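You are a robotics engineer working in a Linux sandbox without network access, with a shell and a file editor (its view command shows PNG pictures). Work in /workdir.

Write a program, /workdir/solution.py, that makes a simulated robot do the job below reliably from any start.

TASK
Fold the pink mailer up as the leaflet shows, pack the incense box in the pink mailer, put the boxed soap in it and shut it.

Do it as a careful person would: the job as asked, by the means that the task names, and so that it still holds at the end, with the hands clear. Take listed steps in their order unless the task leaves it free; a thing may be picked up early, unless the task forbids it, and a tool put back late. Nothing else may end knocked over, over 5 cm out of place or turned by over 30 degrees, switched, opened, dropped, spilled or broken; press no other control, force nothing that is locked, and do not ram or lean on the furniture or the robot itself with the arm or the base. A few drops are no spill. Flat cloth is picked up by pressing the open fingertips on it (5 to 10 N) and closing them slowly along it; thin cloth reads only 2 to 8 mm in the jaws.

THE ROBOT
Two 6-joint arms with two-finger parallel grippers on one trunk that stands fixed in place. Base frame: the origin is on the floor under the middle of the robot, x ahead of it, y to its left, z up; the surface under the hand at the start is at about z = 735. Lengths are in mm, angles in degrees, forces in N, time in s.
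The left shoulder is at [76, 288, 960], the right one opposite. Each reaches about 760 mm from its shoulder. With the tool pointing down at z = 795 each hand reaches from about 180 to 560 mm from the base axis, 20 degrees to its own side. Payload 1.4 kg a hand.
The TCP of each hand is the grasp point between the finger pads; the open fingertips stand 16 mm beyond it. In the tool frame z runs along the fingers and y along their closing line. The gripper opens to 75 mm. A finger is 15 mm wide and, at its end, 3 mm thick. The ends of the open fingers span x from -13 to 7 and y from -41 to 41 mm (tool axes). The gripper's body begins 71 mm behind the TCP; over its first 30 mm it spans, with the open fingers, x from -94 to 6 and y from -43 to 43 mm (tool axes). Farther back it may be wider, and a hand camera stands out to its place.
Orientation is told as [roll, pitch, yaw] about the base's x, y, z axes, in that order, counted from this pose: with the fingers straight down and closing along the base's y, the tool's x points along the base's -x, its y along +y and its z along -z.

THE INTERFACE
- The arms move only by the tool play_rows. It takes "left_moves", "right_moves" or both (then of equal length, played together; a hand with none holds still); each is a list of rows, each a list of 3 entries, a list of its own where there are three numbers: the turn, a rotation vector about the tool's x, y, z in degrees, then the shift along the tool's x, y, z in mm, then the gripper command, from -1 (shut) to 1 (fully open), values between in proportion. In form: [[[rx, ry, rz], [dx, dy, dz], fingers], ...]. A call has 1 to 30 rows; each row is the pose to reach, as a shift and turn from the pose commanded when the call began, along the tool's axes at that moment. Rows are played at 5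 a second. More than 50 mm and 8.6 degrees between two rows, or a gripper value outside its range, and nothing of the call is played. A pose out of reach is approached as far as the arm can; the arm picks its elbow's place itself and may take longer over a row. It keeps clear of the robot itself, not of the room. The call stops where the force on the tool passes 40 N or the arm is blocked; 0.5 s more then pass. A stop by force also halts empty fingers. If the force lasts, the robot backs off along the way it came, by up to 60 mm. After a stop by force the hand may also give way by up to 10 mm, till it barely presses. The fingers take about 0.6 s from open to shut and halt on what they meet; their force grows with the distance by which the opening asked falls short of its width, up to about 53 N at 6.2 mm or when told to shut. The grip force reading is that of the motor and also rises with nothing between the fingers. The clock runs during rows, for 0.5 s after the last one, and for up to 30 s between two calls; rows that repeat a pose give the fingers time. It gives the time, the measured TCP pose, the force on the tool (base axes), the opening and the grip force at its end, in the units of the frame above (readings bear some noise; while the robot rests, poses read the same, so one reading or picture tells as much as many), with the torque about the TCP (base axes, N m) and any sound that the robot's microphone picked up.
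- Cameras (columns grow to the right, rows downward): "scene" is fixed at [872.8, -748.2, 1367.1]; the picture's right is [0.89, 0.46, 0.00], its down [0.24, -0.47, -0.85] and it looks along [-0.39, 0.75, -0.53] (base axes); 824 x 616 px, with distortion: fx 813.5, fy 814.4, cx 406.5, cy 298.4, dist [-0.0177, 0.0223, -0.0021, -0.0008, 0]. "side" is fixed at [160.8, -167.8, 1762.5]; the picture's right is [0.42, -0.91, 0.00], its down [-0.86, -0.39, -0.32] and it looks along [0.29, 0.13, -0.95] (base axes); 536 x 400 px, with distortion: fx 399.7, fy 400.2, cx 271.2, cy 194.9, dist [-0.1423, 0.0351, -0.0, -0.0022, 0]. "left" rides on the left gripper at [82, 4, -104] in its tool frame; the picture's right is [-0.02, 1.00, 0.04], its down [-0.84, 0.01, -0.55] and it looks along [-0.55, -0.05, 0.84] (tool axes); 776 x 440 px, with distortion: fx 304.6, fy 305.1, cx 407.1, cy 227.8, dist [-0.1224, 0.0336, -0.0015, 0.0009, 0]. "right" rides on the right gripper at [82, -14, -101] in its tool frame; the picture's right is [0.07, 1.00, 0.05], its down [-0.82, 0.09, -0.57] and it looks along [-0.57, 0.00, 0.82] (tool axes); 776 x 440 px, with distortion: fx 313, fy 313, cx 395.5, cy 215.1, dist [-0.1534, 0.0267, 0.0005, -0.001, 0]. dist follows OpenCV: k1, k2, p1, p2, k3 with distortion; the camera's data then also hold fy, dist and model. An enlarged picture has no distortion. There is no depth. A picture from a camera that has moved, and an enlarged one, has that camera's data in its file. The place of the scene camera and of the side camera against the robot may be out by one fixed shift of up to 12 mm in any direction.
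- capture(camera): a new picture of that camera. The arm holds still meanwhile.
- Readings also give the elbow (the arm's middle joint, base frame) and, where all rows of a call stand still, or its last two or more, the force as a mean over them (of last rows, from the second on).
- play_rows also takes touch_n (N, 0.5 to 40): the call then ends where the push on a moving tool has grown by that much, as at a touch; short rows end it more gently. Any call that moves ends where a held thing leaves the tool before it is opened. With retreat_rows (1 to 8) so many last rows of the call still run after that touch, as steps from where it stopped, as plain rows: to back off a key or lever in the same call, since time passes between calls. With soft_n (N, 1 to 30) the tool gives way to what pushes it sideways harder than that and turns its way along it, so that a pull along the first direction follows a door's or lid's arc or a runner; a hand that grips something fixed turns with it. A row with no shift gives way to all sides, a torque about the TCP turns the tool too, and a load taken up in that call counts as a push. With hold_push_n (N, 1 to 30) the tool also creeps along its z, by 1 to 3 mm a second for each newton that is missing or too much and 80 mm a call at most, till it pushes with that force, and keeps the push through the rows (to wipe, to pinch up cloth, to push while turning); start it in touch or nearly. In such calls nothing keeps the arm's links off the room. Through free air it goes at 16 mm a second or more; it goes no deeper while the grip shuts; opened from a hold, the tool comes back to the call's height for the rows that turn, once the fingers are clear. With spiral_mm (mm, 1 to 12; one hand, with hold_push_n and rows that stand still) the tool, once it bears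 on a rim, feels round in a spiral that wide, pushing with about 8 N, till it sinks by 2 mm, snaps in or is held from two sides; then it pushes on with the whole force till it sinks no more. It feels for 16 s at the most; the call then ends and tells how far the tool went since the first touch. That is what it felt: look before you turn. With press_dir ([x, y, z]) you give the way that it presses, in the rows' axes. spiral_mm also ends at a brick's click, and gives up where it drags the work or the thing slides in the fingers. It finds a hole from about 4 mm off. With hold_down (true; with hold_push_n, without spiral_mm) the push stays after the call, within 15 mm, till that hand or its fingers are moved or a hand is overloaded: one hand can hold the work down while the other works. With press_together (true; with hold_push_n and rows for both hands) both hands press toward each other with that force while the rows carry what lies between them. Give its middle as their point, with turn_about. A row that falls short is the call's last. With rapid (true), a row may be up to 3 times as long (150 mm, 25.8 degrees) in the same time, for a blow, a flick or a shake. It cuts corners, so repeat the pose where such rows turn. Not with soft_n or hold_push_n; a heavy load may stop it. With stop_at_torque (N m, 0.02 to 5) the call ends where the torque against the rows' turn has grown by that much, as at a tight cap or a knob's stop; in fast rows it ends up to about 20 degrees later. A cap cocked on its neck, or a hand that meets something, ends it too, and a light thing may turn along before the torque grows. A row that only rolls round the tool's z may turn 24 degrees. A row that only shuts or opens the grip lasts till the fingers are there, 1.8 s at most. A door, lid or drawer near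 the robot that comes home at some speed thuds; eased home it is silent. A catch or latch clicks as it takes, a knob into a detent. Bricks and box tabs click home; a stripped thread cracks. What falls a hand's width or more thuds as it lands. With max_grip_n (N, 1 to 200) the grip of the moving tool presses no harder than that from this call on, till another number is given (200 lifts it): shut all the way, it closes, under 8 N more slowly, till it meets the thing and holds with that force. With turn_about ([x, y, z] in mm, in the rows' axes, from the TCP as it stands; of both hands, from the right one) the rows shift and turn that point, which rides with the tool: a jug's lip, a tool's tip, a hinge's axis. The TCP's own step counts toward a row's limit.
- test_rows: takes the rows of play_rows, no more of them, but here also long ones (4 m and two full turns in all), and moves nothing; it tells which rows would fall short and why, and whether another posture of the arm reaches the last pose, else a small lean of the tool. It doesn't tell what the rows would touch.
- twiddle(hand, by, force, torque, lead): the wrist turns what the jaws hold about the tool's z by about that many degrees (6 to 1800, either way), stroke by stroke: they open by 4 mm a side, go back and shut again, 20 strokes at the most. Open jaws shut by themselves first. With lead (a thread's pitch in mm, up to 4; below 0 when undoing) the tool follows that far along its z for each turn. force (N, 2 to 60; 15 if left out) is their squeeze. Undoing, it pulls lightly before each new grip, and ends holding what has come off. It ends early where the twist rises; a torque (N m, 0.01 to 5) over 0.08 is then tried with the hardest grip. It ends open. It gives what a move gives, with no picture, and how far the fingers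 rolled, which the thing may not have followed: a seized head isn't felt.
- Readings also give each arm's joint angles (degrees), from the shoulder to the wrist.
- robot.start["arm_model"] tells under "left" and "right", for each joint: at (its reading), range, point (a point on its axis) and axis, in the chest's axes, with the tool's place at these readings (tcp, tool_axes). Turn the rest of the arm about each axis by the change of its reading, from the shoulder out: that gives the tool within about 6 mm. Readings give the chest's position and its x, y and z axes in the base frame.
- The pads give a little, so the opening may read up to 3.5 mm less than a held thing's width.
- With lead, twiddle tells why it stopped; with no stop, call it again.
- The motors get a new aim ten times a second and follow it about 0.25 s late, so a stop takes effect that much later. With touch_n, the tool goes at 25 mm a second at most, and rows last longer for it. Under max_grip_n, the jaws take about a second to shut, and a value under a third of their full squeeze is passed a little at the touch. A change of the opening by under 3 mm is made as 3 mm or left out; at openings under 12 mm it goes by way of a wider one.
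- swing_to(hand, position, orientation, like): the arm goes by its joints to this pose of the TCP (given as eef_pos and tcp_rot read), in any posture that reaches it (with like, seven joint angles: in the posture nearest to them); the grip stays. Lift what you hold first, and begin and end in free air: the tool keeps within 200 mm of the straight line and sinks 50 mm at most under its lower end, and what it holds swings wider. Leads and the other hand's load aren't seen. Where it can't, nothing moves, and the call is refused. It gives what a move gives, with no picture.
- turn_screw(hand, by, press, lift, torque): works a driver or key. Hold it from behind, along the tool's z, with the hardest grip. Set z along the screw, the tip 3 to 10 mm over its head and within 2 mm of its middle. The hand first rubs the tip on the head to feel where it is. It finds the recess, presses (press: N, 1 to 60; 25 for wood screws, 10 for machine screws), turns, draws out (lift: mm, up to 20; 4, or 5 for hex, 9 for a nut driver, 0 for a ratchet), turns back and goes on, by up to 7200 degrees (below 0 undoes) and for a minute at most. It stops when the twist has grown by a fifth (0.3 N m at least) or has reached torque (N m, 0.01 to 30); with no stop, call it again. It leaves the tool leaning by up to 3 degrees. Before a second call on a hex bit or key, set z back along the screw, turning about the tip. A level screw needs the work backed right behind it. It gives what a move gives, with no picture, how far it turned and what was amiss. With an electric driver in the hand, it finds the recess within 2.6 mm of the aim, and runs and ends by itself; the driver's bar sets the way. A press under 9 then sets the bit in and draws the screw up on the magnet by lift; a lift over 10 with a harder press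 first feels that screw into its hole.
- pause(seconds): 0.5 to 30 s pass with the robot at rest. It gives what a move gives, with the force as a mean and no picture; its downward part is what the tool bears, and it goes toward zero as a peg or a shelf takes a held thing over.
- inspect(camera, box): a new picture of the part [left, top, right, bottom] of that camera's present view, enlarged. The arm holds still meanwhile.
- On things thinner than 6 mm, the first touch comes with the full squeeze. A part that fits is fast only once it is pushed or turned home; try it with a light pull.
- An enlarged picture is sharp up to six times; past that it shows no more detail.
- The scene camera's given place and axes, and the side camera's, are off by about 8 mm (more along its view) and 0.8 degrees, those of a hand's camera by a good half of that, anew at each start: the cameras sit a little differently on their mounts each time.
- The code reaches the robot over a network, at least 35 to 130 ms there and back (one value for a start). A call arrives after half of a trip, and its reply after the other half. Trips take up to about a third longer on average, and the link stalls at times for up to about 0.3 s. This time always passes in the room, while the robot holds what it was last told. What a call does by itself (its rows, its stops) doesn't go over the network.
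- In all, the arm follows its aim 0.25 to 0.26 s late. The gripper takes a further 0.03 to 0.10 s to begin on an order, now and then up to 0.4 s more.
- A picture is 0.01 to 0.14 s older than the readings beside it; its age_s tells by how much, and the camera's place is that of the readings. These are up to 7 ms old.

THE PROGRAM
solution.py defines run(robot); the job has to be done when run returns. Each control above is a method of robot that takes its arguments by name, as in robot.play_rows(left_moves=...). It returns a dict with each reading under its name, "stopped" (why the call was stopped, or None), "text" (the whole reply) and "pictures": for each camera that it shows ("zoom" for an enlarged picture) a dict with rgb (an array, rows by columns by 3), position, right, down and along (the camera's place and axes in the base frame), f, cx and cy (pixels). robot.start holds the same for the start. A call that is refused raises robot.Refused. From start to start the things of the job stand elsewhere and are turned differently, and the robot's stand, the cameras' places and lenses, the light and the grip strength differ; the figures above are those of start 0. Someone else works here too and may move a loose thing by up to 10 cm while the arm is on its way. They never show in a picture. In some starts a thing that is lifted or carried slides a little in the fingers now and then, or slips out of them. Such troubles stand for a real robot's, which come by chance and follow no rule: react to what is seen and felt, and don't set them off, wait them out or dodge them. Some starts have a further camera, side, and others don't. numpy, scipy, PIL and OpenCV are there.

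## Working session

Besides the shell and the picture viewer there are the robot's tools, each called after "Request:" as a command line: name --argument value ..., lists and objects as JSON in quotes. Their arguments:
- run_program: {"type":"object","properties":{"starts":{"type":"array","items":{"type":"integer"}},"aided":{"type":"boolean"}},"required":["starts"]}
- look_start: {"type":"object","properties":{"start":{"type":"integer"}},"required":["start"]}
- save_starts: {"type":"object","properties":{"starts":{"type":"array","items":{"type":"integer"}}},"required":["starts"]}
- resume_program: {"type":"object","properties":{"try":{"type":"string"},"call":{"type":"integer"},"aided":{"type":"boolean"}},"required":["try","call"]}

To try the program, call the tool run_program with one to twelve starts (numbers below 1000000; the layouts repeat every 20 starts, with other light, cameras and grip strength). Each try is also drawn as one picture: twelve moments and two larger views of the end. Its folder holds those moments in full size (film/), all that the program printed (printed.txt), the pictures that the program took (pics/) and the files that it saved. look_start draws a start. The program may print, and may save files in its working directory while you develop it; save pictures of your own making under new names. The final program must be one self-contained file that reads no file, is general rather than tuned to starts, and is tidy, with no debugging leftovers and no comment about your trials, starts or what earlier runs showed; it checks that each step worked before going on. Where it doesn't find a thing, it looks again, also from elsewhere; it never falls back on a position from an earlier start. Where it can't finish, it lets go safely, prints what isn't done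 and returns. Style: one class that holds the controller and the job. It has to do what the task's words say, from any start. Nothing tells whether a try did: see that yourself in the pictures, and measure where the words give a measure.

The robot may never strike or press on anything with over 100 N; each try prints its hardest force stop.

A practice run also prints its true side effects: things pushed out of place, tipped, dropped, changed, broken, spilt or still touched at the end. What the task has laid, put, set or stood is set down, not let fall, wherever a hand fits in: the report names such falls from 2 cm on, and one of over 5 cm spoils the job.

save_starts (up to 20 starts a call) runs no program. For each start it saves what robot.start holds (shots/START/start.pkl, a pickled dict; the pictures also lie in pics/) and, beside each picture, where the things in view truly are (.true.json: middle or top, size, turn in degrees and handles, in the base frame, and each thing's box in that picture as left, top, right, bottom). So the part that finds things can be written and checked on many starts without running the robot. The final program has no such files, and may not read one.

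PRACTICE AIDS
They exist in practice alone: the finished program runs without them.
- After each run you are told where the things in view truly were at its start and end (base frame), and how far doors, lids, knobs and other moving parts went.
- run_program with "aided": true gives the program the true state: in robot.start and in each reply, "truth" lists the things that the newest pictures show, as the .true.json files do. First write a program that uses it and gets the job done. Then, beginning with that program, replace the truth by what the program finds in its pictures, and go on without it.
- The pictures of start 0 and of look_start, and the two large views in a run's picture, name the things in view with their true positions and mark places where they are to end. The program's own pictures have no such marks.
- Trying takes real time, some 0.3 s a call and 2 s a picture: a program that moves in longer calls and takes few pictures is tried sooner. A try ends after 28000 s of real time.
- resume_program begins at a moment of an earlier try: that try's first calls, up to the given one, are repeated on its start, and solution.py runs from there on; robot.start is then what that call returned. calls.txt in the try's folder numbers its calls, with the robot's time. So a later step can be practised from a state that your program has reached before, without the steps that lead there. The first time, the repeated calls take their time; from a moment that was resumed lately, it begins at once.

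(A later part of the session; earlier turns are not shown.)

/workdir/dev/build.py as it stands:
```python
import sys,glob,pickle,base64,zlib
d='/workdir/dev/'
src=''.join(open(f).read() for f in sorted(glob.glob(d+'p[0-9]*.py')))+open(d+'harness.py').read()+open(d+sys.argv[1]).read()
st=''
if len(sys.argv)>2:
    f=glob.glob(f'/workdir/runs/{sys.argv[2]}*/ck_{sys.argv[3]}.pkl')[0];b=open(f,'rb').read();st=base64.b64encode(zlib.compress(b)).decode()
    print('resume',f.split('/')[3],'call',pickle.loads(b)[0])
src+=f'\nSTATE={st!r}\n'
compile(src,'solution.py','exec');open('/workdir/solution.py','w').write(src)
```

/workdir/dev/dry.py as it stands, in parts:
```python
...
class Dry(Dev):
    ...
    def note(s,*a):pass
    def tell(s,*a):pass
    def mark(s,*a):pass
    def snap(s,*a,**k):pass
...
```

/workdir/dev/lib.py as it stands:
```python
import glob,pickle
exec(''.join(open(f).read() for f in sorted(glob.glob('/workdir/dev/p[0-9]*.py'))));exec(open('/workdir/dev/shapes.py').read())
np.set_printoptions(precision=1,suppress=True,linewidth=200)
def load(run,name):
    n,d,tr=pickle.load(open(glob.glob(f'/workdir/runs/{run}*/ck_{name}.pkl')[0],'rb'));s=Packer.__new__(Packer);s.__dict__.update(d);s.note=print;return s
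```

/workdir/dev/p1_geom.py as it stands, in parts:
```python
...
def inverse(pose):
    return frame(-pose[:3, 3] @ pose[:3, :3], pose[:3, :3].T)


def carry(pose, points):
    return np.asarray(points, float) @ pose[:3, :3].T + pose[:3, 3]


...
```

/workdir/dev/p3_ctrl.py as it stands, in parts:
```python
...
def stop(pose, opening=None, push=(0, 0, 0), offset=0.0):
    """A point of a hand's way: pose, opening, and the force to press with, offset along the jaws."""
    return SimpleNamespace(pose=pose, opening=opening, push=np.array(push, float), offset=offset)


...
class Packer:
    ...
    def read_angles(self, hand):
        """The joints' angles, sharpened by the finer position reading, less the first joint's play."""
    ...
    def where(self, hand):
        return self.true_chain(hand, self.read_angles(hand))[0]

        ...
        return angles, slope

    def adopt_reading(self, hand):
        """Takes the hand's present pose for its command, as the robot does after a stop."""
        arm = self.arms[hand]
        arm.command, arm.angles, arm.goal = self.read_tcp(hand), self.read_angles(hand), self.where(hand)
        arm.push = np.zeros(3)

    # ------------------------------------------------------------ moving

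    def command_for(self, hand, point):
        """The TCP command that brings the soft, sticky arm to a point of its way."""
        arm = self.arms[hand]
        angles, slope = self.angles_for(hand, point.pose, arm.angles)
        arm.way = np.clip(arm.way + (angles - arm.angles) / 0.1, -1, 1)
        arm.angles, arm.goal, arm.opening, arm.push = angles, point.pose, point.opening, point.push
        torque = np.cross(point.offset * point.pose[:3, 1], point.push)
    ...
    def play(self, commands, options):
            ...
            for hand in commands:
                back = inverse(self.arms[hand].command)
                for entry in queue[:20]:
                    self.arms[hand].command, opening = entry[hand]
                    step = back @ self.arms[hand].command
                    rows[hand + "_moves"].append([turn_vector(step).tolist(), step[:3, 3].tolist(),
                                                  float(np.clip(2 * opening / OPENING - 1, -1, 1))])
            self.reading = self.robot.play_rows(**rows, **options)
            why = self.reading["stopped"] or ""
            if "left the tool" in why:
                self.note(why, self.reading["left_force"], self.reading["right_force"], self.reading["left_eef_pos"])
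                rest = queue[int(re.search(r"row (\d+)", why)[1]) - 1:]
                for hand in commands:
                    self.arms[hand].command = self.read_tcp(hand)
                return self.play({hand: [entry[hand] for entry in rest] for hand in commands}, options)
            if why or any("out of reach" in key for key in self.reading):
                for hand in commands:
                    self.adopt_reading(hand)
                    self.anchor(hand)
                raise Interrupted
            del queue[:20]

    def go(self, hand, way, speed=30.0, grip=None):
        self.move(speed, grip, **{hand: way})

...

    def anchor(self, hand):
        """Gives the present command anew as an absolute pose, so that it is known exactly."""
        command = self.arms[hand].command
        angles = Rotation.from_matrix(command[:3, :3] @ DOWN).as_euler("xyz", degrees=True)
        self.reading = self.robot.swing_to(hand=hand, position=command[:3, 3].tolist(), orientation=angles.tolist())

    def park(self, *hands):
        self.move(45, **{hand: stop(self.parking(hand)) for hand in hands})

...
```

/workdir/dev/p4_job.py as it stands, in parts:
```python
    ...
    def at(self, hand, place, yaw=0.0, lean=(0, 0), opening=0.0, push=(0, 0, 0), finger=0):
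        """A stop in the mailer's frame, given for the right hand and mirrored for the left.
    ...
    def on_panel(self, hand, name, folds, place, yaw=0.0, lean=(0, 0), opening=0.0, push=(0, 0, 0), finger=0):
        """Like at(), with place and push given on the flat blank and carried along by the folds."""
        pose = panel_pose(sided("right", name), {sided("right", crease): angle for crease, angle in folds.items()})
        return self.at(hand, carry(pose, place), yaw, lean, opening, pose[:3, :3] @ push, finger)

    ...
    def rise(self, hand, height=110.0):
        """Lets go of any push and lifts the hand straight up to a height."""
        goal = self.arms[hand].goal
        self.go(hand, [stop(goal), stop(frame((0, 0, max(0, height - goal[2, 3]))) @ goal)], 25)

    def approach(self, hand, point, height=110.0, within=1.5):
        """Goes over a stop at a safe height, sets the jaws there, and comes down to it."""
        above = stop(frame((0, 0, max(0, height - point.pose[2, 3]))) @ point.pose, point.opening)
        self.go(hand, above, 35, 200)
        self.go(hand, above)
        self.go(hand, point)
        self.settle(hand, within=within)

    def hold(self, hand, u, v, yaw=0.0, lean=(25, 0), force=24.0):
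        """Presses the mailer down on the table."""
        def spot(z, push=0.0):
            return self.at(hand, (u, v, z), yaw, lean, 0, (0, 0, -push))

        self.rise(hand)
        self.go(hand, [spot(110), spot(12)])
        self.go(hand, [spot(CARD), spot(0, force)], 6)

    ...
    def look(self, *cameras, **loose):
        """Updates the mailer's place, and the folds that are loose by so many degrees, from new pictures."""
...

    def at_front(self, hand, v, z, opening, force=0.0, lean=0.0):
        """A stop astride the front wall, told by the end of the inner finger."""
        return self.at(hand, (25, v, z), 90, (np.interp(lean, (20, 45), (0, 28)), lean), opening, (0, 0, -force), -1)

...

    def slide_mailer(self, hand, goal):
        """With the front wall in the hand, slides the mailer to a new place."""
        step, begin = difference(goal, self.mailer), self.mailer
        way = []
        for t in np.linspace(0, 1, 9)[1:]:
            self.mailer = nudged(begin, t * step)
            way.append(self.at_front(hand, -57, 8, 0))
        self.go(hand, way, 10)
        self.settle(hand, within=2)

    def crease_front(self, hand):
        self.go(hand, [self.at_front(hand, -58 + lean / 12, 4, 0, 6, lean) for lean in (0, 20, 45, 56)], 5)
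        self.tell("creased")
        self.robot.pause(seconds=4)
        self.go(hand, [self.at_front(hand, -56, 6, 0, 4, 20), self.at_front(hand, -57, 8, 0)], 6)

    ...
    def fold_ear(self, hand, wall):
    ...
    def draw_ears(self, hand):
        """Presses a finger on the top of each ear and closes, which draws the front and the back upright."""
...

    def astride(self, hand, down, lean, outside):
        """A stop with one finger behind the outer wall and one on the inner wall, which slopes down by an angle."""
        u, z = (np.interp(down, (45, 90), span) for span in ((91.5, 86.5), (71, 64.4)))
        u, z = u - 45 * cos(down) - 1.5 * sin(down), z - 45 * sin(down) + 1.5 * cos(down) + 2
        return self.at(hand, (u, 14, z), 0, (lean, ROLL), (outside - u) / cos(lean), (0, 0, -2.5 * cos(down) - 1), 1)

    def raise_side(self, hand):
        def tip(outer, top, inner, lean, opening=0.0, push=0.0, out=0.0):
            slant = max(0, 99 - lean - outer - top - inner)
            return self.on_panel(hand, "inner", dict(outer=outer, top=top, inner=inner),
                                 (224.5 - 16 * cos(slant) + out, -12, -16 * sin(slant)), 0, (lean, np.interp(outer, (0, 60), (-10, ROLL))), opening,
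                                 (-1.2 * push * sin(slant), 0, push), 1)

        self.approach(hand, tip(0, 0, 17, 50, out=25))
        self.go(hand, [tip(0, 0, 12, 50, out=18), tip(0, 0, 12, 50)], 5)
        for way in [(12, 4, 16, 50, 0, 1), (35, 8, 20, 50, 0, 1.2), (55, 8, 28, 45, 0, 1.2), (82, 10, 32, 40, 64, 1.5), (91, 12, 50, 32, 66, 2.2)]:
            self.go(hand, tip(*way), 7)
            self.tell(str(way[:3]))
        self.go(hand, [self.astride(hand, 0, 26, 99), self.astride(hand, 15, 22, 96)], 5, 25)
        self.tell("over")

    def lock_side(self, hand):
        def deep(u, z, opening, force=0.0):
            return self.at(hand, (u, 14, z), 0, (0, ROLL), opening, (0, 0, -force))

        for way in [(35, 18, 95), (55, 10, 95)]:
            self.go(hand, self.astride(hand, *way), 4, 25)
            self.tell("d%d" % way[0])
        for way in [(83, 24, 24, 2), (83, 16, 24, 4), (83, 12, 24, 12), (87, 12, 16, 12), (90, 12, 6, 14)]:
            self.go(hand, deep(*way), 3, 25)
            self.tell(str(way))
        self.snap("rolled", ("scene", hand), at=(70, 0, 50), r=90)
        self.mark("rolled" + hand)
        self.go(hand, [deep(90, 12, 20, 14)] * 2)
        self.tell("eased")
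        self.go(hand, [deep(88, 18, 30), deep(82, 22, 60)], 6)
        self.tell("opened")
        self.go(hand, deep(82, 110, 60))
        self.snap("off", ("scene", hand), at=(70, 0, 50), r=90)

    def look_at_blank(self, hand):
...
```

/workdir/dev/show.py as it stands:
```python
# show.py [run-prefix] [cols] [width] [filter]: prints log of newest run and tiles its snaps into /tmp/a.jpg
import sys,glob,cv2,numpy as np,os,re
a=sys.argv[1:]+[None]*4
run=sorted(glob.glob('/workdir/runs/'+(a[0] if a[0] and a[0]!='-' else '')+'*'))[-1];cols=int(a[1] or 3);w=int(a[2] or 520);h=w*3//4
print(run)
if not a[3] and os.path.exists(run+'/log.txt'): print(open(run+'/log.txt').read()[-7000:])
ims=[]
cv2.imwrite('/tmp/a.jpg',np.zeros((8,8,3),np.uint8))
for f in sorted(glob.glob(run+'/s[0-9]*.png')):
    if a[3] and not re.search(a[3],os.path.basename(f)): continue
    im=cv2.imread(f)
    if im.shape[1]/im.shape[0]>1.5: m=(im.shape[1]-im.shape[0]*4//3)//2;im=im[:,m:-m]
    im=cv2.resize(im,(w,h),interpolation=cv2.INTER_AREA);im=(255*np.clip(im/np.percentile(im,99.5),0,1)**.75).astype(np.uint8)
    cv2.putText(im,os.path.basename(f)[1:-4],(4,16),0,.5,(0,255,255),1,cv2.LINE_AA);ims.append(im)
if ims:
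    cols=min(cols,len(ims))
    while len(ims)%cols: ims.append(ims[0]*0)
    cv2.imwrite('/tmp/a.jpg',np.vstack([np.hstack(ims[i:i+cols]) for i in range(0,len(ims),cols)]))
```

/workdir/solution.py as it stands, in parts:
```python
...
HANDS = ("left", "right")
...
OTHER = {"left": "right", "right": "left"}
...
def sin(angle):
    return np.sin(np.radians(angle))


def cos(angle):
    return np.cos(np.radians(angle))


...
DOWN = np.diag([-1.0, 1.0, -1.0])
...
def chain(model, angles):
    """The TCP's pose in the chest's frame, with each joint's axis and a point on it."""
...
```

```bash
cd /workdir && sed -n '/def astride/,/def look_at_blank/p' runs/042*/solution.py | sed -n '1,6p;21,45p'
python3 - <<'E'
import re
p='dev/p3_ctrl.py';s=open(p).read()
a=s.index('            why = self.reading["stopped"] or ""');b=s.index('            del queue[:20]')
s=s[:a]+'''            why = self.reading["stopped"] or ""
            if "left the tool" in why:
                done = int(re.search(r"row (\\d+)", why)[1]) - 1
                for hand in commands:
                    self.arms[hand].command = queue[done][hand][0]
                self.anchor(*HANDS)
                del queue[:done]
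            elif why or any("out of reach" in key for key in self.reading):
                for hand in commands:
                    self.adopt_reading(hand)
                self.anchor(*HANDS)
                raise Interrupted
            else:
    '''+s[b:]
a=s.index('    def anchor(');b=s.index('    def park(')
s=s[:a]+'''    def anchor(self, *hands):
        """Gives the commands anew as absolute poses, since a stop replaces them by the measured poses."""
        for hand in hands:
            arm = self.arms[hand]
            angles = Rotation.from_matrix(arm.command[:3, :3] @ DOWN).as_euler("xyz", degrees=True)
            try:
                self.reading = self.robot.swing_to(hand=hand, position=arm.command[:3, 3].tolist(),
                                                   orientation=angles.tolist())
            except self.robot.Refused as refusal:
                self.note("refused", hand, refusal)
                arm.command = self.chest @ chain(arm.model, self.read_angles(hand) + arm.trim)[0]

'''+s[b:]
a=s.index('    def adopt_reading(');b=s.index('    # ------------------------------------------------------------ moving')
s=s[:a]+'''    def adopt_reading(self, hand):
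        """Takes the hand's present pose for its goal."""
        arm = self.arms[hand]
        arm.angles = self.read_angles(hand)
        arm.command = self.command_for(hand, stop(self.where(hand), arm.opening))

'''+s[b:]
open(p,'w').write(s)
p='dev/p4_job.py';s=open(p).read()
a=s.index('    def astride(')
s=s[:a]+'''    def astride(self, hand, down, lean, outside):
        """A stop with one finger behind the outer wall and one on the inner wall, which slopes down by an angle."""
        u, z = (np.interp(down, (15, 45), span) for span in ((88, 86.5), (68, 64.4)))
        u, z = u - 45 * cos(down) - 1.5 * sin(down), z - 45 * sin(down) + 1.5 * cos(down) + 2
        return self.at(hand, (u, -12, z), 0, (lean, -35), (outside - u) / cos(lean), (0, 0, -2.5 * cos(down) - 1), 1)

    def raise_side(self, hand):
        def tip(outer, top, inner, lean, opening=0.0, push=0.0, out=0.0):
            slant = max(0, 99 - lean - outer - top - inner)
            return self.on_panel(hand, "inner", dict(outer=outer, top=top, inner=inner),
                                 (224.5 - 16 * cos(slant) + out, -20, -16 * sin(slant)), 0,
                                 (lean, np.interp(outer, (0, 60), (-10, -35))), opening,
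                                 (-1.2 * push * sin(slant), 0, push), 1)

        other = OTHER[hand]
        self.approach(hand, tip(3, 3, 3, 50, out=32))
        self.take_front(other, 50)
        self.go(other, self.at_front(other, -50, 47, 0, u=50), 8)
        self.snap("lifted")
        self.go(hand, tip(3, 3, 3, 50, out=-2), 5)
        self.tell("under")
        self.go(other, [self.at_front(other, -57, 7, 0, force, u=50) for force in (0, 10)], 8)
        self.tell("down")
        for way in [(18, 9, 8, 50, 0, 1.2), (40, 6, 6, 50, 0, 1), (65, 6, 6, 50, 0, 1), (88, 7, 7, 45, 0, 1),
                    (91, 20, 16, 40, 64, 2), (91, 50, 15, 32, 66, 2.2)]:
            self.go(hand, tip(*way), 7)
            self.tell(str(way[:3]))
        self.go(hand, [self.astride(hand, 0, 26, 99), self.astride(hand, 15, 22, 96)], 5, 25)
        self.tell("over")
        self.mark("over" + hand)
        self.leave_front(other, 50)

    def lock_side(self, hand):
        for way in [(35, 18, 95), (55, 10, 95), (72, 4, 93), (90, 0, 90)]:
            self.go(hand, self.astride(hand, *way), 4, 25)
            self.tell("d%d" % way[0])
        self.go(hand, [self.astride(hand, 90, 0, 85)] * 3, 4, 25)
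        self.snap("rolled", ("scene", hand), at=(70, 0, 50), r=90)
        self.mark("rolled" + hand)
        self.go(hand, [self.at(hand, (88, -12, 24), 0, (0, -35), 36)] * 4)
        self.tell("opened")
'''
a=s.index('    def at_front(');b=s.index('    def slide_mailer(')
s=s[:a]+'''    def at_front(self, hand, v, z, opening, force=0.0, lean=0.0, u=25.0):
        """A stop astride the front wall, told by the end of the inner finger."""
        return self.at(hand, (u, v, z), 90, (np.interp(lean, (20, 45), (0, 28)), lean), opening, (0, 0, -force), -1)

    def take_front(self, hand, u=25.0):
        """Closes the hand on the front wall, which sets the wall upright."""
        low = self.folds["front"] < 50
        opening, force = (74, 17) if low else (55, 0)
        self.approach(hand, self.at_front(hand, -53, 18, opening, u=u), within=1.0)
        if low:
            self.go(hand, [self.at_front(hand, -53, 7, opening), self.at_front(hand, -53, 4, opening, force)], 4)
        for width in (50, 30, 14):
            self.go(hand, self.at_front(hand, -55, 4 if low else 9, width, force, u=u), 2.5, 20)
        self.go(hand, [self.at_front(hand, -57, 7, 0, u=u)] * 3, 4, 20)
        self.folds["front"] = 90
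        self.tell("pinched")

    def leave_front(self, hand, u=25.0):
        self.go(hand, [self.at_front(hand, -50, 10, 36, u=u)] * 3 + [self.at_front(hand, -50, 110, 36, u=u)])
        self.folds["front"] = 78

'''+s[b:]
open(p,'w').write(s)
E
cat > dev/e.py <<'E'
def experiment(s):
    s.folds.update(floor=0,back=75,front=76); s.hold('right',140,-15,0,(30,0)); s.go('left',s.at('left',(170,-20,130),60)); s.look('left',front=10,back=10)
    s.fold_ear('left','back'); s.fold_ear('left','front')
    s.rise('right'); s.go('right',s.at('right',(240,-20,120),40)); s.folds.update(front=67,back=67); s.look('right',front=20,back=20); s.mark('ears')
    s.raise_side('right'); s.draw_ears('left'); s.mark('drawn'); s.lock_side('right'); s.mark('locked')
E
python3 dev/build.py e.py 035 slid && python3 dev/dry.py | cut -c1-230 | grep -v fold_ear
```

```text
    def astride(self, hand, down, lean, outside):
        """A stop with one finger behind the outer wall and one on the inner wall, which slopes down by an angle."""
        u, z = (np.interp(down, (45, 90), span) for span in ((91.5, 86.5), (71, 64.4)))
        u, z = u - 45 * cos(down) - 1.5 * sin(down), z - 45 * sin(down) + 1.5 * cos(down) + 2
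        return self.at(hand, (u, -12, z), 0, (lean, ROLL), (outside - u) / cos(lean), (0, 0, -2.5 * cos(down) - 1), 1)


    def lock_side(self, hand):
        for way in [(35, 18, 95), (55, 12, 94), (72, 4, 93), (90, 0, 86)]:
            self.go(hand, self.astride(hand, *way), 4, 25)
            self.tell("d%d" % way[0])
        self.go(hand, [self.astride(hand, 90, 0, 85)] * 3, 4, 200)
        self.snap("rolled", (OTHER[hand],))
        self.mark("rolled" + hand)
        self.go(hand, [self.at(hand, (82, -12, 22), 0, (0, ROLL), 60)] * 3)
        self.tell("opened")
        self.go(hand, self.at(hand, (82, -20, 110), 0, (0, ROLL), 60))
        self.snap("off", ("scene", hand), at=(70, 0, 50), r=90)

    def look_at_blank(self, hand):
resume 035_start14 call 274
take_front:796<raise_side:890 :: L~front 7 f+ @0/1
take_front:796<raise_side:890 :: L~front 2 f- @0/1
take_front:796<raise_side:890 :: L~front 1 f- @0/1
take_front:797<raise_side:890 :: L~front 1 f- @0/3
raise_side:891<experiment:996 :: L~front 0 f- @0/1
raise_side:893<experiment:996 :: L~front 4 f- @0/1
raise_side:895<experiment:996 :: L~front 0 f- @0/2
raise_side:899<experiment:996 :: L~front 1 f- @0/1
raise_side:899<experiment:996 :: L~front 1 f- @0/1
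raise_side:899<experiment:996 :: L~front 1 f- @0/1 | R~right inner 10 f+ @0/1
raise_side:899<experiment:996 :: L~front 1 f- @0/1 | arms 9 wrist/f+ @0/1
raise_side:899<experiment:996 :: arms 1 wrist/f+ @0/1 | L~front 1 f- @0/1
raise_side:899<experiment:996 :: arms 1 body/f+ @0/1 | L~right inner 1 body @0/1 | L~front 1 f- @0/1 | R~right front ear 6 f- @0/1
raise_side:901<experiment:996 :: arms 0 body/f+ @0/2 | L~front 1 f- @0/2 | R~right front ear 1 f- @1/2
leave_front:802<raise_side:904 :: arms 1 body/f+ @0/4 | L~front 9 f+ @0/4 | R~right front ear 1 f- @0/4
approach:720<draw_ears:868 :: arms 17 wrist/wrist @0/1 | R~right front ear 1 f- @0/1 | L~tuck 1 wrist @0/1 | L~lid 8 f- @0/1 | L~left wing 1 f- @0/1
approach:721<draw_ears:868 :: R~right front ear 1 f- @0/1
approach:722<draw_ears:868 :: R~right front ear 1 f- @0/1 | L~left back ear 10 f- @0/1
draw_ears:869<experiment:996 :: L~left back ear 1 f- @1/2 | R~right front ear 1 f- @0/2
draw_ears:870<experiment:996 :: L~left back ear 1 f- @0/1 | R~right front ear 1 f- @0/1 | L~left front ear 1 f+ @0/1
lock_side:908<experiment:996 :: L~left back ear 1 f- @0/1 | R~right front ear 1 f- @0/1
lock_side:908<experiment:996 :: L~left back ear 1 f- @0/1 | R~right front ear 1 f- @0/1
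lock_side:908<experiment:996 :: L~left back ear 1 f- @0/1 | R~right front ear 0 f- @0/1
lock_side:908<experiment:996 :: L~left back ear 1 f- @0/1 | R~right front ear 1 f- @0/1
lock_side:910<experiment:996 :: L~left back ear 1 f- @0/3 | R~right front ear 1 f- @0/3
lock_side:913<experiment:996 :: L~left back ear 1 f- @0/4 | R~right front ear 10 f- @3/4
dry: rows 356 calls 56
```

```bash
cd /workdir && python3 - <<'E'
p='dev/p4_job.py';s=open(p).read()
a=s.index('    def at_front(');b=s.index('    def slide_mailer(')
s=s[:a]+'''    def at_front(self, hand, v, z, opening, force=0.0, lean=(0, 0)):
        """A stop astride the front wall, told by the end of the inner finger."""
        return self.at(hand, (34, v, z), 90, lean, opening, (0, 0, -force), -1)

    def take_front(self, hand, lean=(0, 0)):
        """Closes the hand on the front wall, which sets the wall upright."""
        low = self.folds["front"] < 50
        opening, force = (74, 17) if low else (55, 0)
        self.approach(hand, self.at_front(hand, -53, 18, opening, 0, lean), within=1.0)
        if low:
            self.go(hand, [self.at_front(hand, -53, 7, opening), self.at_front(hand, -53, 4, opening, force)], 4)
        for width in (50, 30, 14):
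            self.go(hand, self.at_front(hand, -55, 4 if low else 10, width, force, lean), 2.5, 20)
        self.go(hand, [self.at_front(hand, -57, 9, 0, 0, lean)] * 3, 4, 20)
        self.folds["front"] = 90
        self.tell("pinched")

    def leave_front(self, hand, lean=(0, 0)):
        self.go(hand, [self.at_front(hand, -50, z, 36, 0, lean) for z in (11, 11, 11, 110)])
        self.folds["front"] = 78

'''+s[b:]
s=s.replace('0, 6, lean) for lean in (0, 20, 45, 56)]','0, 6, (28 * (lean > 20), lean)) for lean in (0, 20, 45, 56)]').replace('-56, 6, 0, 4, 20)','-56, 6, 0, 4, (0, 20))')
s=s.replace('self.take_front(other, 50)','self.take_front(other, aside)').replace('47, 0, u=50)','49, 0, 0, aside)').replace('-57, 7, 0, force, u=50)','-57, 9, 0, force, aside)').replace('self.leave_front(other, 50)','self.leave_front(other, aside)\n        self.stand_by(other)').replace('''        other = OTHER[hand]
        self.approach(hand, tip(3''','''        other, aside = OTHER[hand], (30, 0)
        self.approach(hand, tip(3''')
s=s.replace('''    def hold(self''','''    def stand_by(self, hand):
        self.rise(hand)
        self.go(hand, self.at(hand, (230, -30, 125), 30), 35)

    def hold(self''')
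open(p,'w').write(s)
E
python3 dev/build.py e.py 035 slid && python3 dev/dry.py | sed -E 's/[LR]~(front|(left|right) (front|back) ear) [0-9]+ f. @[0-9/]+( \| )?//g' | grep -v ':: $' | cut -c1-230 | grep -v fold_ear
```

```text
resume 035_start14 call 274
raise_side:903<experiment:1001 :: R~right inner 10 f+ @0/1
raise_side:905<experiment:1001 :: arms 22 f+/f+ @1/2
leave_front:806<raise_side:908 :: arms 21 f+/f+ @0/4 | 
dry: rows 360 calls 58
```

Request:
resume_program --try "035_start14" --call 274 --aided true

```text
start 14: the program ran to its end; ended at 555 s after 76 calls; force stops 0; side effects: mailer right inner is still touched; mailer left front ear is still touched; mailer left back ear is still touched; picture: runs/045_start14/film.png
truly, at the start (base frame, mm): pink mailer middle [419.0, -46.0, 745.0], turned -113.0 degrees; incense box middle [421.0, 310.0, 753.0], turned -90.0 degrees; pink mailer inside top [422.0, -47.0, 747.0], turned -113.0 degrees; boxed soap middle [439.0, -341.0, 754.0], turned -99.0 degrees; pink mailer left front ear middle [383.0, 96.0, 745.0], turned to -0.0 degrees (shut 90.0, open 0.0); pink mailer front wall middle [336.0, -10.0, 745.0], turned to 0.0 degrees (shut 90.0, open 0.0); pink mailer left outer wall middle [468.0, 69.0, 745.0], turned to -0.0 degrees (shut 90.0, open 0.0); pink mailer left wall top middle [482.0, 101.0, 745.0], turned to 0.0 degrees (shut 90.0, open 0.0); pink mailer left inner wall middle [496.0, 133.0, 745.0], turned to 0.0 degrees (shut 90.0, open 0.0); pink mailer right front ear middle [291.0, -117.0, 745.0], turned to -0.0 degrees (shut 90.0, open 0.0); pink mailer left back ear middle [547.0, 26.0, 745.0], turned to 0.0 degrees (shut 90.0, open 0.0); pink mailer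 back wall middle [502.0, -82.0, 745.0], turned to -0.0 degrees (shut 90.0, open 0.0); pink mailer right outer wall middle [369.0, -160.0, 745.0], turned to -0.0 degrees (shut 90.0, open 0.0); pressing board middle [466.0, 69.0, 638.0], turned -89.0 degrees; pink mailer right wall top middle [355.0, -192.0, 745.0], turned to 0.0 degrees (shut 90.0, open 0.0); pink mailer right back ear middle [454.0, -188.0, 745.0], turned to 0.0 degrees (shut 90.0, open 0.0)
truly, at the end (base frame, mm): pink mailer middle [430.0, 6.0, 745.0], turned -89.0 degrees; incense box middle [421.0, 310.0, 753.0], turned -90.0 degrees; pink mailer inside top [434.0, 6.0, 747.0], turned -89.0 degrees; boxed soap middle [439.0, -341.0, 754.0], turned -99.0 degrees; pink mailer right front ear middle [398.0, -85.0, 775.0], turned to 89.4 degrees (shut 90.0, open 0.0); pink mailer right inner wall middle [431.0, -71.0, 785.0], turned to 106.6 degrees (shut 90.0, open 0.0); pink mailer right outer wall middle [431.0, -89.0, 777.0], turned to 88.3 degrees (shut 90.0, open 0.0); pink mailer right wall top middle [431.0, -87.0, 810.0], turned to 49.0 degrees (shut 90.0, open 0.0); pink mailer left front ear middle [396.0, 99.0, 775.0], turned to 81.9 degrees (shut 90.0, open 0.0); pink mailer left back ear middle [464.0, 101.0, 777.0], turned to 78.7 degrees (shut 90.0, open 0.0); pink mailer right back ear middle [465.0, -84.0, 777.0], turned to 89.3 degrees (shut 90.0, open 0.0); pink mailer left outer wall middle [429.0, 131.0, 745.0], turned to 0.2 degrees (shut 90.0, open 0.0); pink mailer left lid wing middle [489.0, 112.0, 866.0], turned to 0.0 degrees (shut 90.0, open 0.0); pink mailer front wall middle [371.0, 5.0, 776.0], turned to 90.2 degrees (shut 90.0, open 0.0); pink mailer left wall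 top middle [428.0, 165.0, 745.0], turned to 0.7 degrees (shut 90.0, open 0.0); pink mailer back wall middle [491.0, 6.0, 777.0], turned to 86.5 degrees (shut 90.0, open 0.0)
truly, parts that move: pink mailer left front ear turns from 90 (shut) to 0 (open) degrees: -0 at the start, -0 to 142.7 on the way, 81.9 at the end; pink mailer front wall turns from 90 (shut) to 0 (open) degrees: 0 at the start, 0 to 90.4 on the way, 90.2 at the end; pink mailer left outer wall turns from 90 (shut) to 0 (open) degrees: -0 at the start, -0.1 to 0.2 on the way, 0.2 at the end; pink mailer left wall top turns from 90 (shut) to 0 (open) degrees: 0 at the start, 0 to 0.9 on the way, 0.7 at the end; pink mailer left inner wall turns from 90 (shut) to 0 (open) degrees: 0 at the start, 0 to 0 on the way, -0 at the end; pink mailer right front ear turns from 90 (shut) to 0 (open) degrees: -0 at the start, -0 to 90 on the way, 89.4 at the end; pink mailer left back ear turns from 90 (shut) to 0 (open) degrees: 0 at the start, -1.3 to 142 on the way, 78.7 at the end; pink mailer back wall turns from 90 (shut) to 0 (open) degrees: -0 at the start, -0 to 92.3 on the way, 86.5 at the end
```

```bash
cd /workdir && python3 dev/show.py - 3 520 | grep -v '^a[0-9]' | cut -c1-220
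```

```text
/workdir/runs/045_start14
look 237 {'x': 413.5, 'y': 0.4, 'yaw': -90.6, 'front': 77.1, 'back': 75.0}
ear Lbe:82 | L -176.7,23.3,99.4 e 0.1,-0.1,0.2 F 0,1,-0 w0.0 g41
ear Lfe:82 | L -179.2,-22.9,102.2 e -2.4,0.5,3.0 F 0,0,-0 w0.0 g41
look 244 {'x': 413.6, 'y': -0.5, 'yaw': -90.4, 'front': 67.9, 'back': 67.6}
== mark ears call 307 t 487.6
pinched [429, 4, 745] y-90 t0 F:89 | L -31.8,-55.5,11.8 e 2.2,1.5,2.8 F 1,-1,2 w2.3 g32 | R 245.4,-19.1,7.1 e 0.4,0.9,0.6 F 0,1,0 w0.0 g0
lifted [432, 5, 764] y-90 t18 F:71 | L -32.7,-49.3,49.8 e 1.3,0.7,0.8 F -0,0,-1 w2.3 g33
under | R 211.1,-20.7,2.1 e -0.3,-0.7,0.8 F -0,0,0 w0.0 g0
down [430, 6, 745] y-89 t0 F:89 Ro:6 Rt:3 Ri:3 | L -34.5,-55.4,10.2 e -0.5,1.6,1.2 F -1,1,12 w2.3 g32
(18, 9, 8) Ro:21 Rt:9 Ri:8 | R 198.4,-19.7,47.7 e -1.5,0.3,1.7 F 2,2,-1 w0.0 g0
(40, 6, 6) Ro:39 | R 176.1,-19.5,82.7 e 0.7,0.5,0.9 F 2,1,-1 w0.0 g0
(65, 6, 6) Ro:65 Rt:8 Ri:7 | R 133.4,-20.3,108.2 e -0.4,-0.3,-0.7 F 1,2,-3 w0.0 g0
(88, 7, 7) Rfe:90 Rbe:89 Ro:90 | R 85.7,-19.5,118.5 e -1.2,0.5,2.6 F 1,-0,0 w0.0 g0
(91, 20, 16) Rbe:93 Rt:24 Ri:14 | R 83.3,-17.5,93.4 e -4.8,2.5,6.0 F 2,-0,3 w64.5 g0
(91, 50, 15) Rbe:98 Rt:50 | R 70.3,-18.1,75.7 e -3.6,1.9,4.6 F 1,-1,2 w64.5 g1
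over Rbe:96 Rt:40 Ri:65 | R 69.5,-15.1,48.5 e -0.6,-3.1,-0.8 F 1,0,3 w55.9 g0
== mark overright call 333 t 530.2
drawn F:90 Lbe:79 Rbe:89 Ro:88 Rt:44 | L -79.9,2.8,50.9 e -2.9,2.8,-0.1 F -4,-1,21 w24.8 g0 | R 70.8,-15.5,47.9 e 0.7,-3.5,-1.4 F 1,0,2 w55.9 g1
== mark drawn call 342 t 547.4
d35 B:87 Rt:56 Ri:78 | R 74.9,-17.2,30.7 e 2.7,-5.2,-4.9 F -0,-0,2 w47.2 g0
d55 Ri:94 | R 79.8,-15.1,24.2 e 2.5,-3.1,-3.0 F -2,1,1 w35.7 g1
d72 Ro:89 Rt:57 Ri:109 | R 83.5,-16.3,20.9 e 1.5,-4.3,-2.4 F 0,0,2 w20.8 g1
d90 Ro:90 Rt:59 Ri:121 | R 88.7,-14.9,20.6 e 1.2,-2.9,-0.8 F -1,-1,-1 w8.6 g23
rolled
== mark rolledright call 349 t 553.7
opened Ro:88 Rt:49 Ri:107 | R 83.5,-12.8,25.6 e -4.5,-0.8,1.6 F -0,1,1 w35.7 g0
== mark locked call 350 t 555.3
real time 177 calls 350
```

```bash
cd /workdir && python3 dev/show.py - 2 780 rolled; tail -5 runs/045*/calls.txt | cut -c1-400
```

```text
/workdir/runs/045_start14
346 552.6 s play_rows
347 553.7 s play_rows
348 553.8 s inspect
349 553.9 s capture
350 555.3 s play_rows
```

View /tmp/a.jpg

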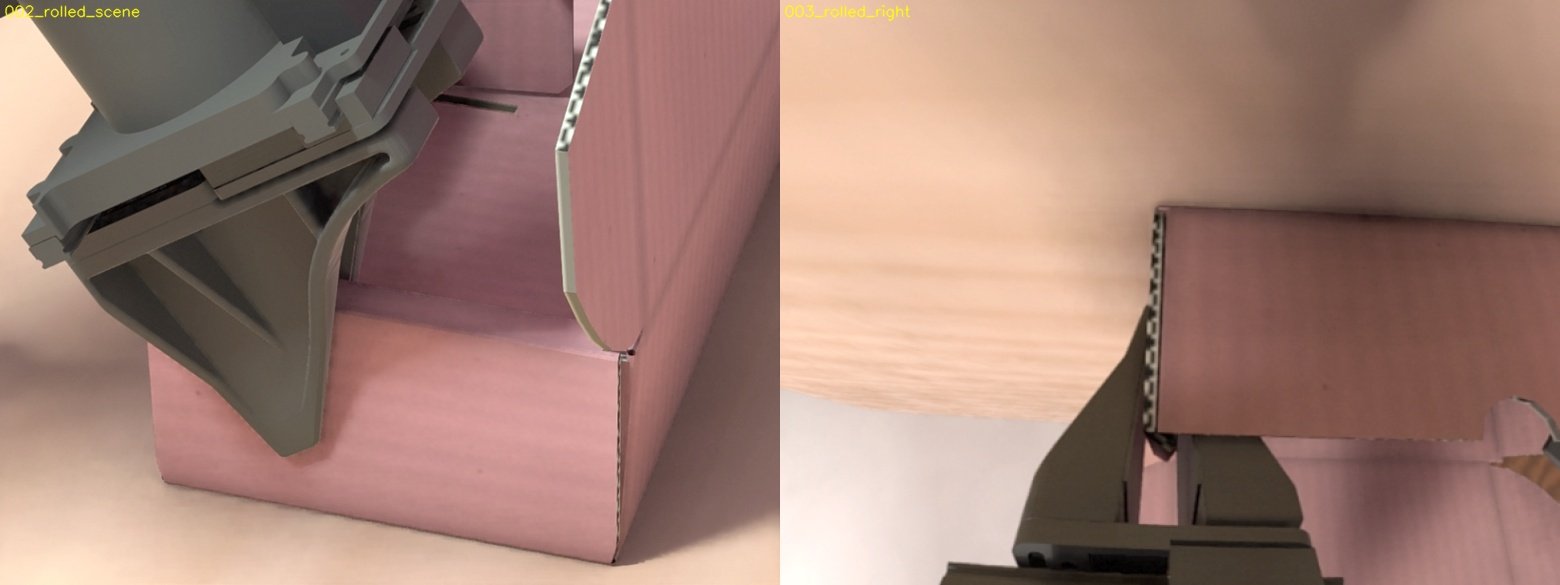

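```bash
cd /workdir && python3 - <<'E'
p='dev/p4_job.py';s=open(p).read()
s=s.replace('''        self.go(hand, [self.astride(hand, 0, 26, 99), self.astride(hand, 15, 22, 96)], 5, 25)
        self.tell("over")
''','').replace('(91, 50, 15, 32, 66, 2.2)','(91, 46, 15, 32, 66, 2)')
s=s.replace('for way in [(35, 18, 95), (55','for way in [(0, 26, 99), (15, 22, 96), (35, 18, 95), (55')
s=s.replace('(np.interp(down, (15, 45), span) for span in ((88, 86.5), (68, 64.4)))','86.5, 64.4')
open(p,'w').write(s)
E
cat > dev/e.py <<'E'
def experiment(s):
    s.raise_side('right'); s.draw_ears('left'); s.snap('drawn',('scene','left')); s.mark('drawn'); s.lock_side('right'); s.mark('locked')
E
python3 dev/build.py e.py 045 ears
```

```text
resume 045_start14 call 307
```

Request:
resume_program --try "045_start14" --call 307 --aided true

```text
start 14: the program ran to its end; ended at 558 s after 48 calls; force stops 0; side effects: mailer right inner is still touched; mailer left front ear is still touched; picture: runs/046_start14/film.png
truly, at the start (base frame, mm): pink mailer middle [419.0, -46.0, 745.0], turned -113.0 degrees; incense box middle [421.0, 310.0, 753.0], turned -90.0 degrees; pink mailer inside top [422.0, -47.0, 747.0], turned -113.0 degrees; boxed soap middle [439.0, -341.0, 754.0], turned -99.0 degrees; pink mailer left front ear middle [383.0, 96.0, 745.0], turned to -0.0 degrees (shut 90.0, open 0.0); pink mailer front wall middle [336.0, -10.0, 745.0], turned to 0.0 degrees (shut 90.0, open 0.0); pink mailer left outer wall middle [468.0, 69.0, 745.0], turned to -0.0 degrees (shut 90.0, open 0.0); pink mailer left wall top middle [482.0, 101.0, 745.0], turned to 0.0 degrees (shut 90.0, open 0.0); pink mailer left inner wall middle [496.0,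 133.0, 745.0], turned to 0.0 degrees (shut 90.0, open 0.0); pink mailer right front ear middle [291.0, -117.0, 745.0], turned to -0.0 degrees (shut 90.0, open 0.0); pink mailer left back ear middle [547.0, 26.0, 745.0], turned to 0.0 degrees (shut 90.0, open 0.0); pink mailer back wall middle [502.0, -82.0, 745.0], turned to -0.0 degrees (shut 90.0, open 0.0); pink mailer right outer wall middle [369.0, -160.0, 745.0], turned to -0.0 degrees (shut 90.0, open 0.0); pressing board middle [466.0, 69.0, 638.0], turned -89.0 degrees; pink mailer right wall top middle [355.0, -192.0, 745.0], turned to 0.0 degrees (shut 90.0, open 0.0); pink mailer right back ear middle [454.0, -188.0, 745.0], turned to 0.0 degrees (shut 90.0, open 0.0)
truly, at the end (base frame, mm): pink mailer middle [429.0, 7.0, 745.0], turned -90.0 degrees; incense box middle [421.0, 310.0, 753.0], turned -90.0 degrees; pink mailer inside top [433.0, 7.0, 747.0], turned -90.0 degrees; boxed soap middle [439.0, -341.0, 754.0], turned -99.0 degrees; pink mailer right front ear middle [397.0, -83.0, 775.0], turned to 89.5 degrees (shut 90.0, open 0.0); pink mailer right outer wall middle [429.0, -87.0, 777.0], turned to 89.3 degrees (shut 90.0, open 0.0); pink mailer right inner wall middle [429.0, -71.0, 782.0], turned to 97.7 degrees (shut 90.0, open 0.0); pink mailer right wall top middle [429.0, -84.0, 810.0], turned to 64.2 degrees (shut 90.0, open 0.0); pink mailer left front ear middle [397.0, 100.0, 775.0], turned to 82.6 degrees (shut 90.0, open 0.0); pink mailer left back ear middle [467.0, 102.0, 779.0], turned to 79.2 degrees (shut 90.0, open 0.0); pink mailer right back ear middle [467.0, -83.0, 779.0], turned to 89.4 degrees (shut 90.0, open 0.0); pink mailer left outer wall middle [429.0,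 132.0, 745.0], turned to 0.1 degrees (shut 90.0, open 0.0); pink mailer left lid wing middle [499.0, 112.0, 866.0], turned to 0.0 degrees (shut 90.0, open 0.0); pink mailer front wall middle [371.0, 7.0, 776.0], turned to 91.4 degrees (shut 90.0, open 0.0); pink mailer left wall top middle [429.0, 167.0, 745.0], turned to 0.7 degrees (shut 90.0, open 0.0); pink mailer back wall middle [493.0, 7.0, 776.0], turned to 81.9 degrees (shut 90.0, open 0.0)
truly, parts that move: pink mailer left front ear turns from 90 (shut) to 0 (open) degrees: -0 at the start, -0 to 142.7 on the way, 82.6 at the end; pink mailer front wall turns from 90 (shut) to 0 (open) degrees: 0 at the start, 0 to 92.3 on the way, 91.4 at the end; pink mailer left outer wall turns from 90 (shut) to 0 (open) degrees: -0 at the start, -0 to 0.3 on the way, 0.1 at the end; pink mailer left wall top turns from 90 (shut) to 0 (open) degrees: 0 at the start, 0 to 0.8 on the way, 0.7 at the end; pink mailer left inner wall turns from 90 (shut) to 0 (open) degrees: 0 at the start, 0 to 0 on the way, -0 at the end; pink mailer right front ear turns from 90 (shut) to 0 (open) degrees: -0 at the start, -0 to 90.2 on the way, 89.5 at the end; pink mailer left back ear turns from 90 (shut) to 0 (open) degrees: 0 at the start, -1.2 to 142 on the way, 79.2 at the end; pink mailer back wall turns from 90 (shut) to 0 (open) degrees: -0 at the start, -0 to 90.1 on the way, 81.9 at the end
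```

```bash
cd /workdir && python3 dev/show.py - 3 520 | grep -v '^a[0-9]' | cut -c1-220 | tail -20
```

```text
(65, 6, 6) Ro:65 Rt:7 Ri:7 | R 133.9,-20.4,108.7 e 0.1,-0.4,-0.2 F 0,1,-1 w0.0 g0
(88, 7, 7) Rfe:90 Rbe:90 Ro:90 | R 85.9,-20.0,115.5 e -1.0,-0.0,-0.5 F 1,-0,-0 w0.0 g0
(91, 20, 16) Rbe:93 Rt:24 Ri:14 | R 84.4,-18.0,92.8 e -3.7,2.0,5.4 F 1,-0,2 w64.3 g0
(91, 46, 15) Rbe:97 Rt:46 | R 72.3,-18.1,78.6 e -3.4,1.9,4.4 F 1,-1,3 w64.5 g1
== mark overright call 331 t 527.1
drawn [429, 7, 745] y-90 t0 F:92 B:70? Lfe:81 Lbe:79 Rbe:91 Rt:48 Ri:12 | L -79.9,-0.7,53.6 e -2.9,-0.7,2.6 F -2,0,20 w26.7 g1
drawn
== mark drawn call 345 t 547.2
d0 B:81 Rt:71 Ri:22 | R 70.0,-18.5,52.6 e -0.2,-6.5,-1.2 F 2,-4,6 w64.5 g1
d15 Lfe:82 Ri:40 | R 69.9,-16.7,41.5 e 0.6,-4.7,-4.0 F -1,0,3 w57.8 g0
d35 Rt:72 Ri:57 | R 71.2,-15.4,31.9 e -0.7,-3.4,-2.4 F -0,-1,2 w48.3 g1
d55 Ri:77 | L -78.9,-1.6,54.4 e -1.9,-1.6,3.4 F 0,1,20 w26.5 g0 | R 76.6,-15.3,25.7 e -0.6,-3.3,-1.6 F 0,-2,2 w33.8 g1
d72 Rbe:90 Ri:94 | R 82.4,-14.8,23.6 e 0.3,-2.8,0.3 F -0,1,-1 w20.2 g2
d90 Rt:69 Ri:110 | R 87.4,-14.3,22.7 e -0.1,-2.3,1.3 F 1,0,0 w9.7 g13
rolled B:83 Ri:111 | R 87.3,-14.6,22.6 e 2.3,-2.6,1.2 F 0,-0,1 w8.6 g31
== mark rolledright call 354 t 556.4
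opened Rt:64 Ri:98 | R 86.3,-13.0,24.8 e -1.7,-1.0,0.8 F -2,0,-1 w35.7 g0
== mark locked call 355 t 557.9
real time 103 calls 355
```

View /tmp/a.jpg

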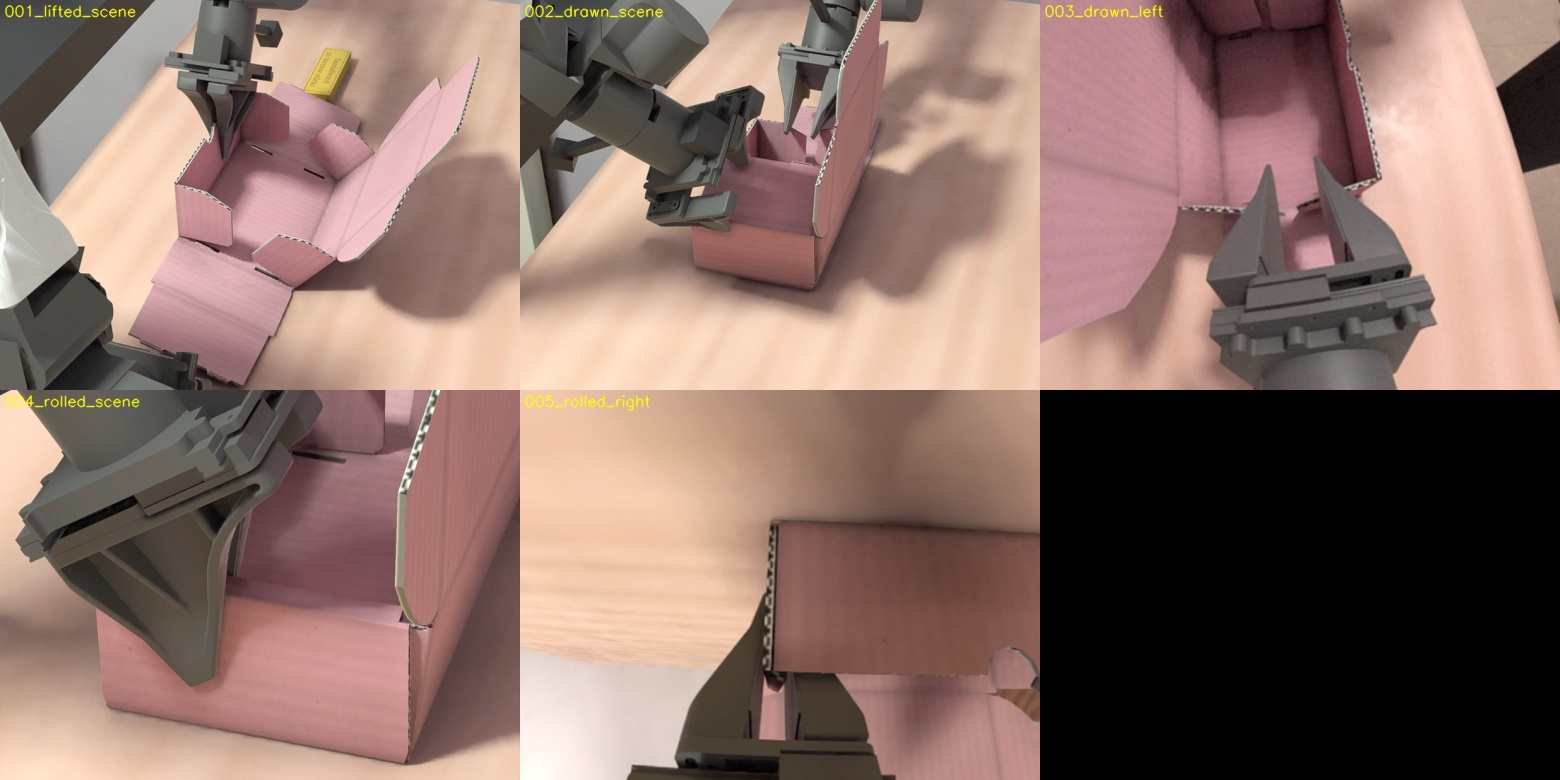

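```bash
cd /workdir
python3 - <<'E'
exec(open('/workdir/dev/lib.py').read())
for r,n in(('044','rolledright'),('046','rolledright')):
    s=load(r,n);w=inverse(s.mailer)@s.where('right');print(w.round(2),np.degrees(np.arcsin(w[1,2])),s.read_angles('right'));print(carry(w,[[6,0,-85.5],[0,0,-85.5],[-10,0,-85.5]]),s.mailer[:2,3])
E
ls runs/044*/ runs/046*/film
```

```text
[[ 0.  -1.   0.  90.9]
 [-0.7 -0.   0.7  3.8]
 [-0.7 -0.  -0.7 10.1]
 [ 0.   0.   0.   1. ]] 42.854125225456926 [ 39.3  33.6 122.2 -12.7 115.6  32.6]
[[ 90.9 -58.8  68.7]
 [ 90.7 -54.4  72.8]
 [ 90.5 -47.   79.6]] [425.3  14.2]
[[  0.   -1.    0.   87.3]
 [ -0.8  -0.    0.6 -14.7]
 [ -0.6  -0.   -0.8  22.6]
 [  0.    0.    0.    1. ]] 34.38146771589439 [ 37.8  28.  122.4  -0.6 109.5  34.5]
[[ 87.2 -67.9  89.8]
 [ 87.2 -62.9  93.2]
 [ 87.2 -54.7  98.8]] [413.6  -0.5]
runs/044_start14/:
calls.txt
ck_locked.pkl
ck_rolledright.pkl
film
film.png
log.txt
pics
printed.txt
s001_rolled_scene.pkl
s001_rolled_scene.png
s002_rolled_right.pkl
s002_rolled_right.png
s003_off_scene.pkl
s003_off_scene.png
s004_off_right.pkl
s004_off_right.png
solution.py

runs/046_start14/film:
00_427s.png
01_451s.png
02_451s.png
03_476s.png
04_476s.png
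05_502s.png
06_502s.png
07_529s.png
08_529s.png
09_558s.png
10_558s.png
11_558s.png
```

```bash
cd /workdir && python3 dev/show.py 044 2 780 rolled
```

```text
/workdir/runs/044_start14
```

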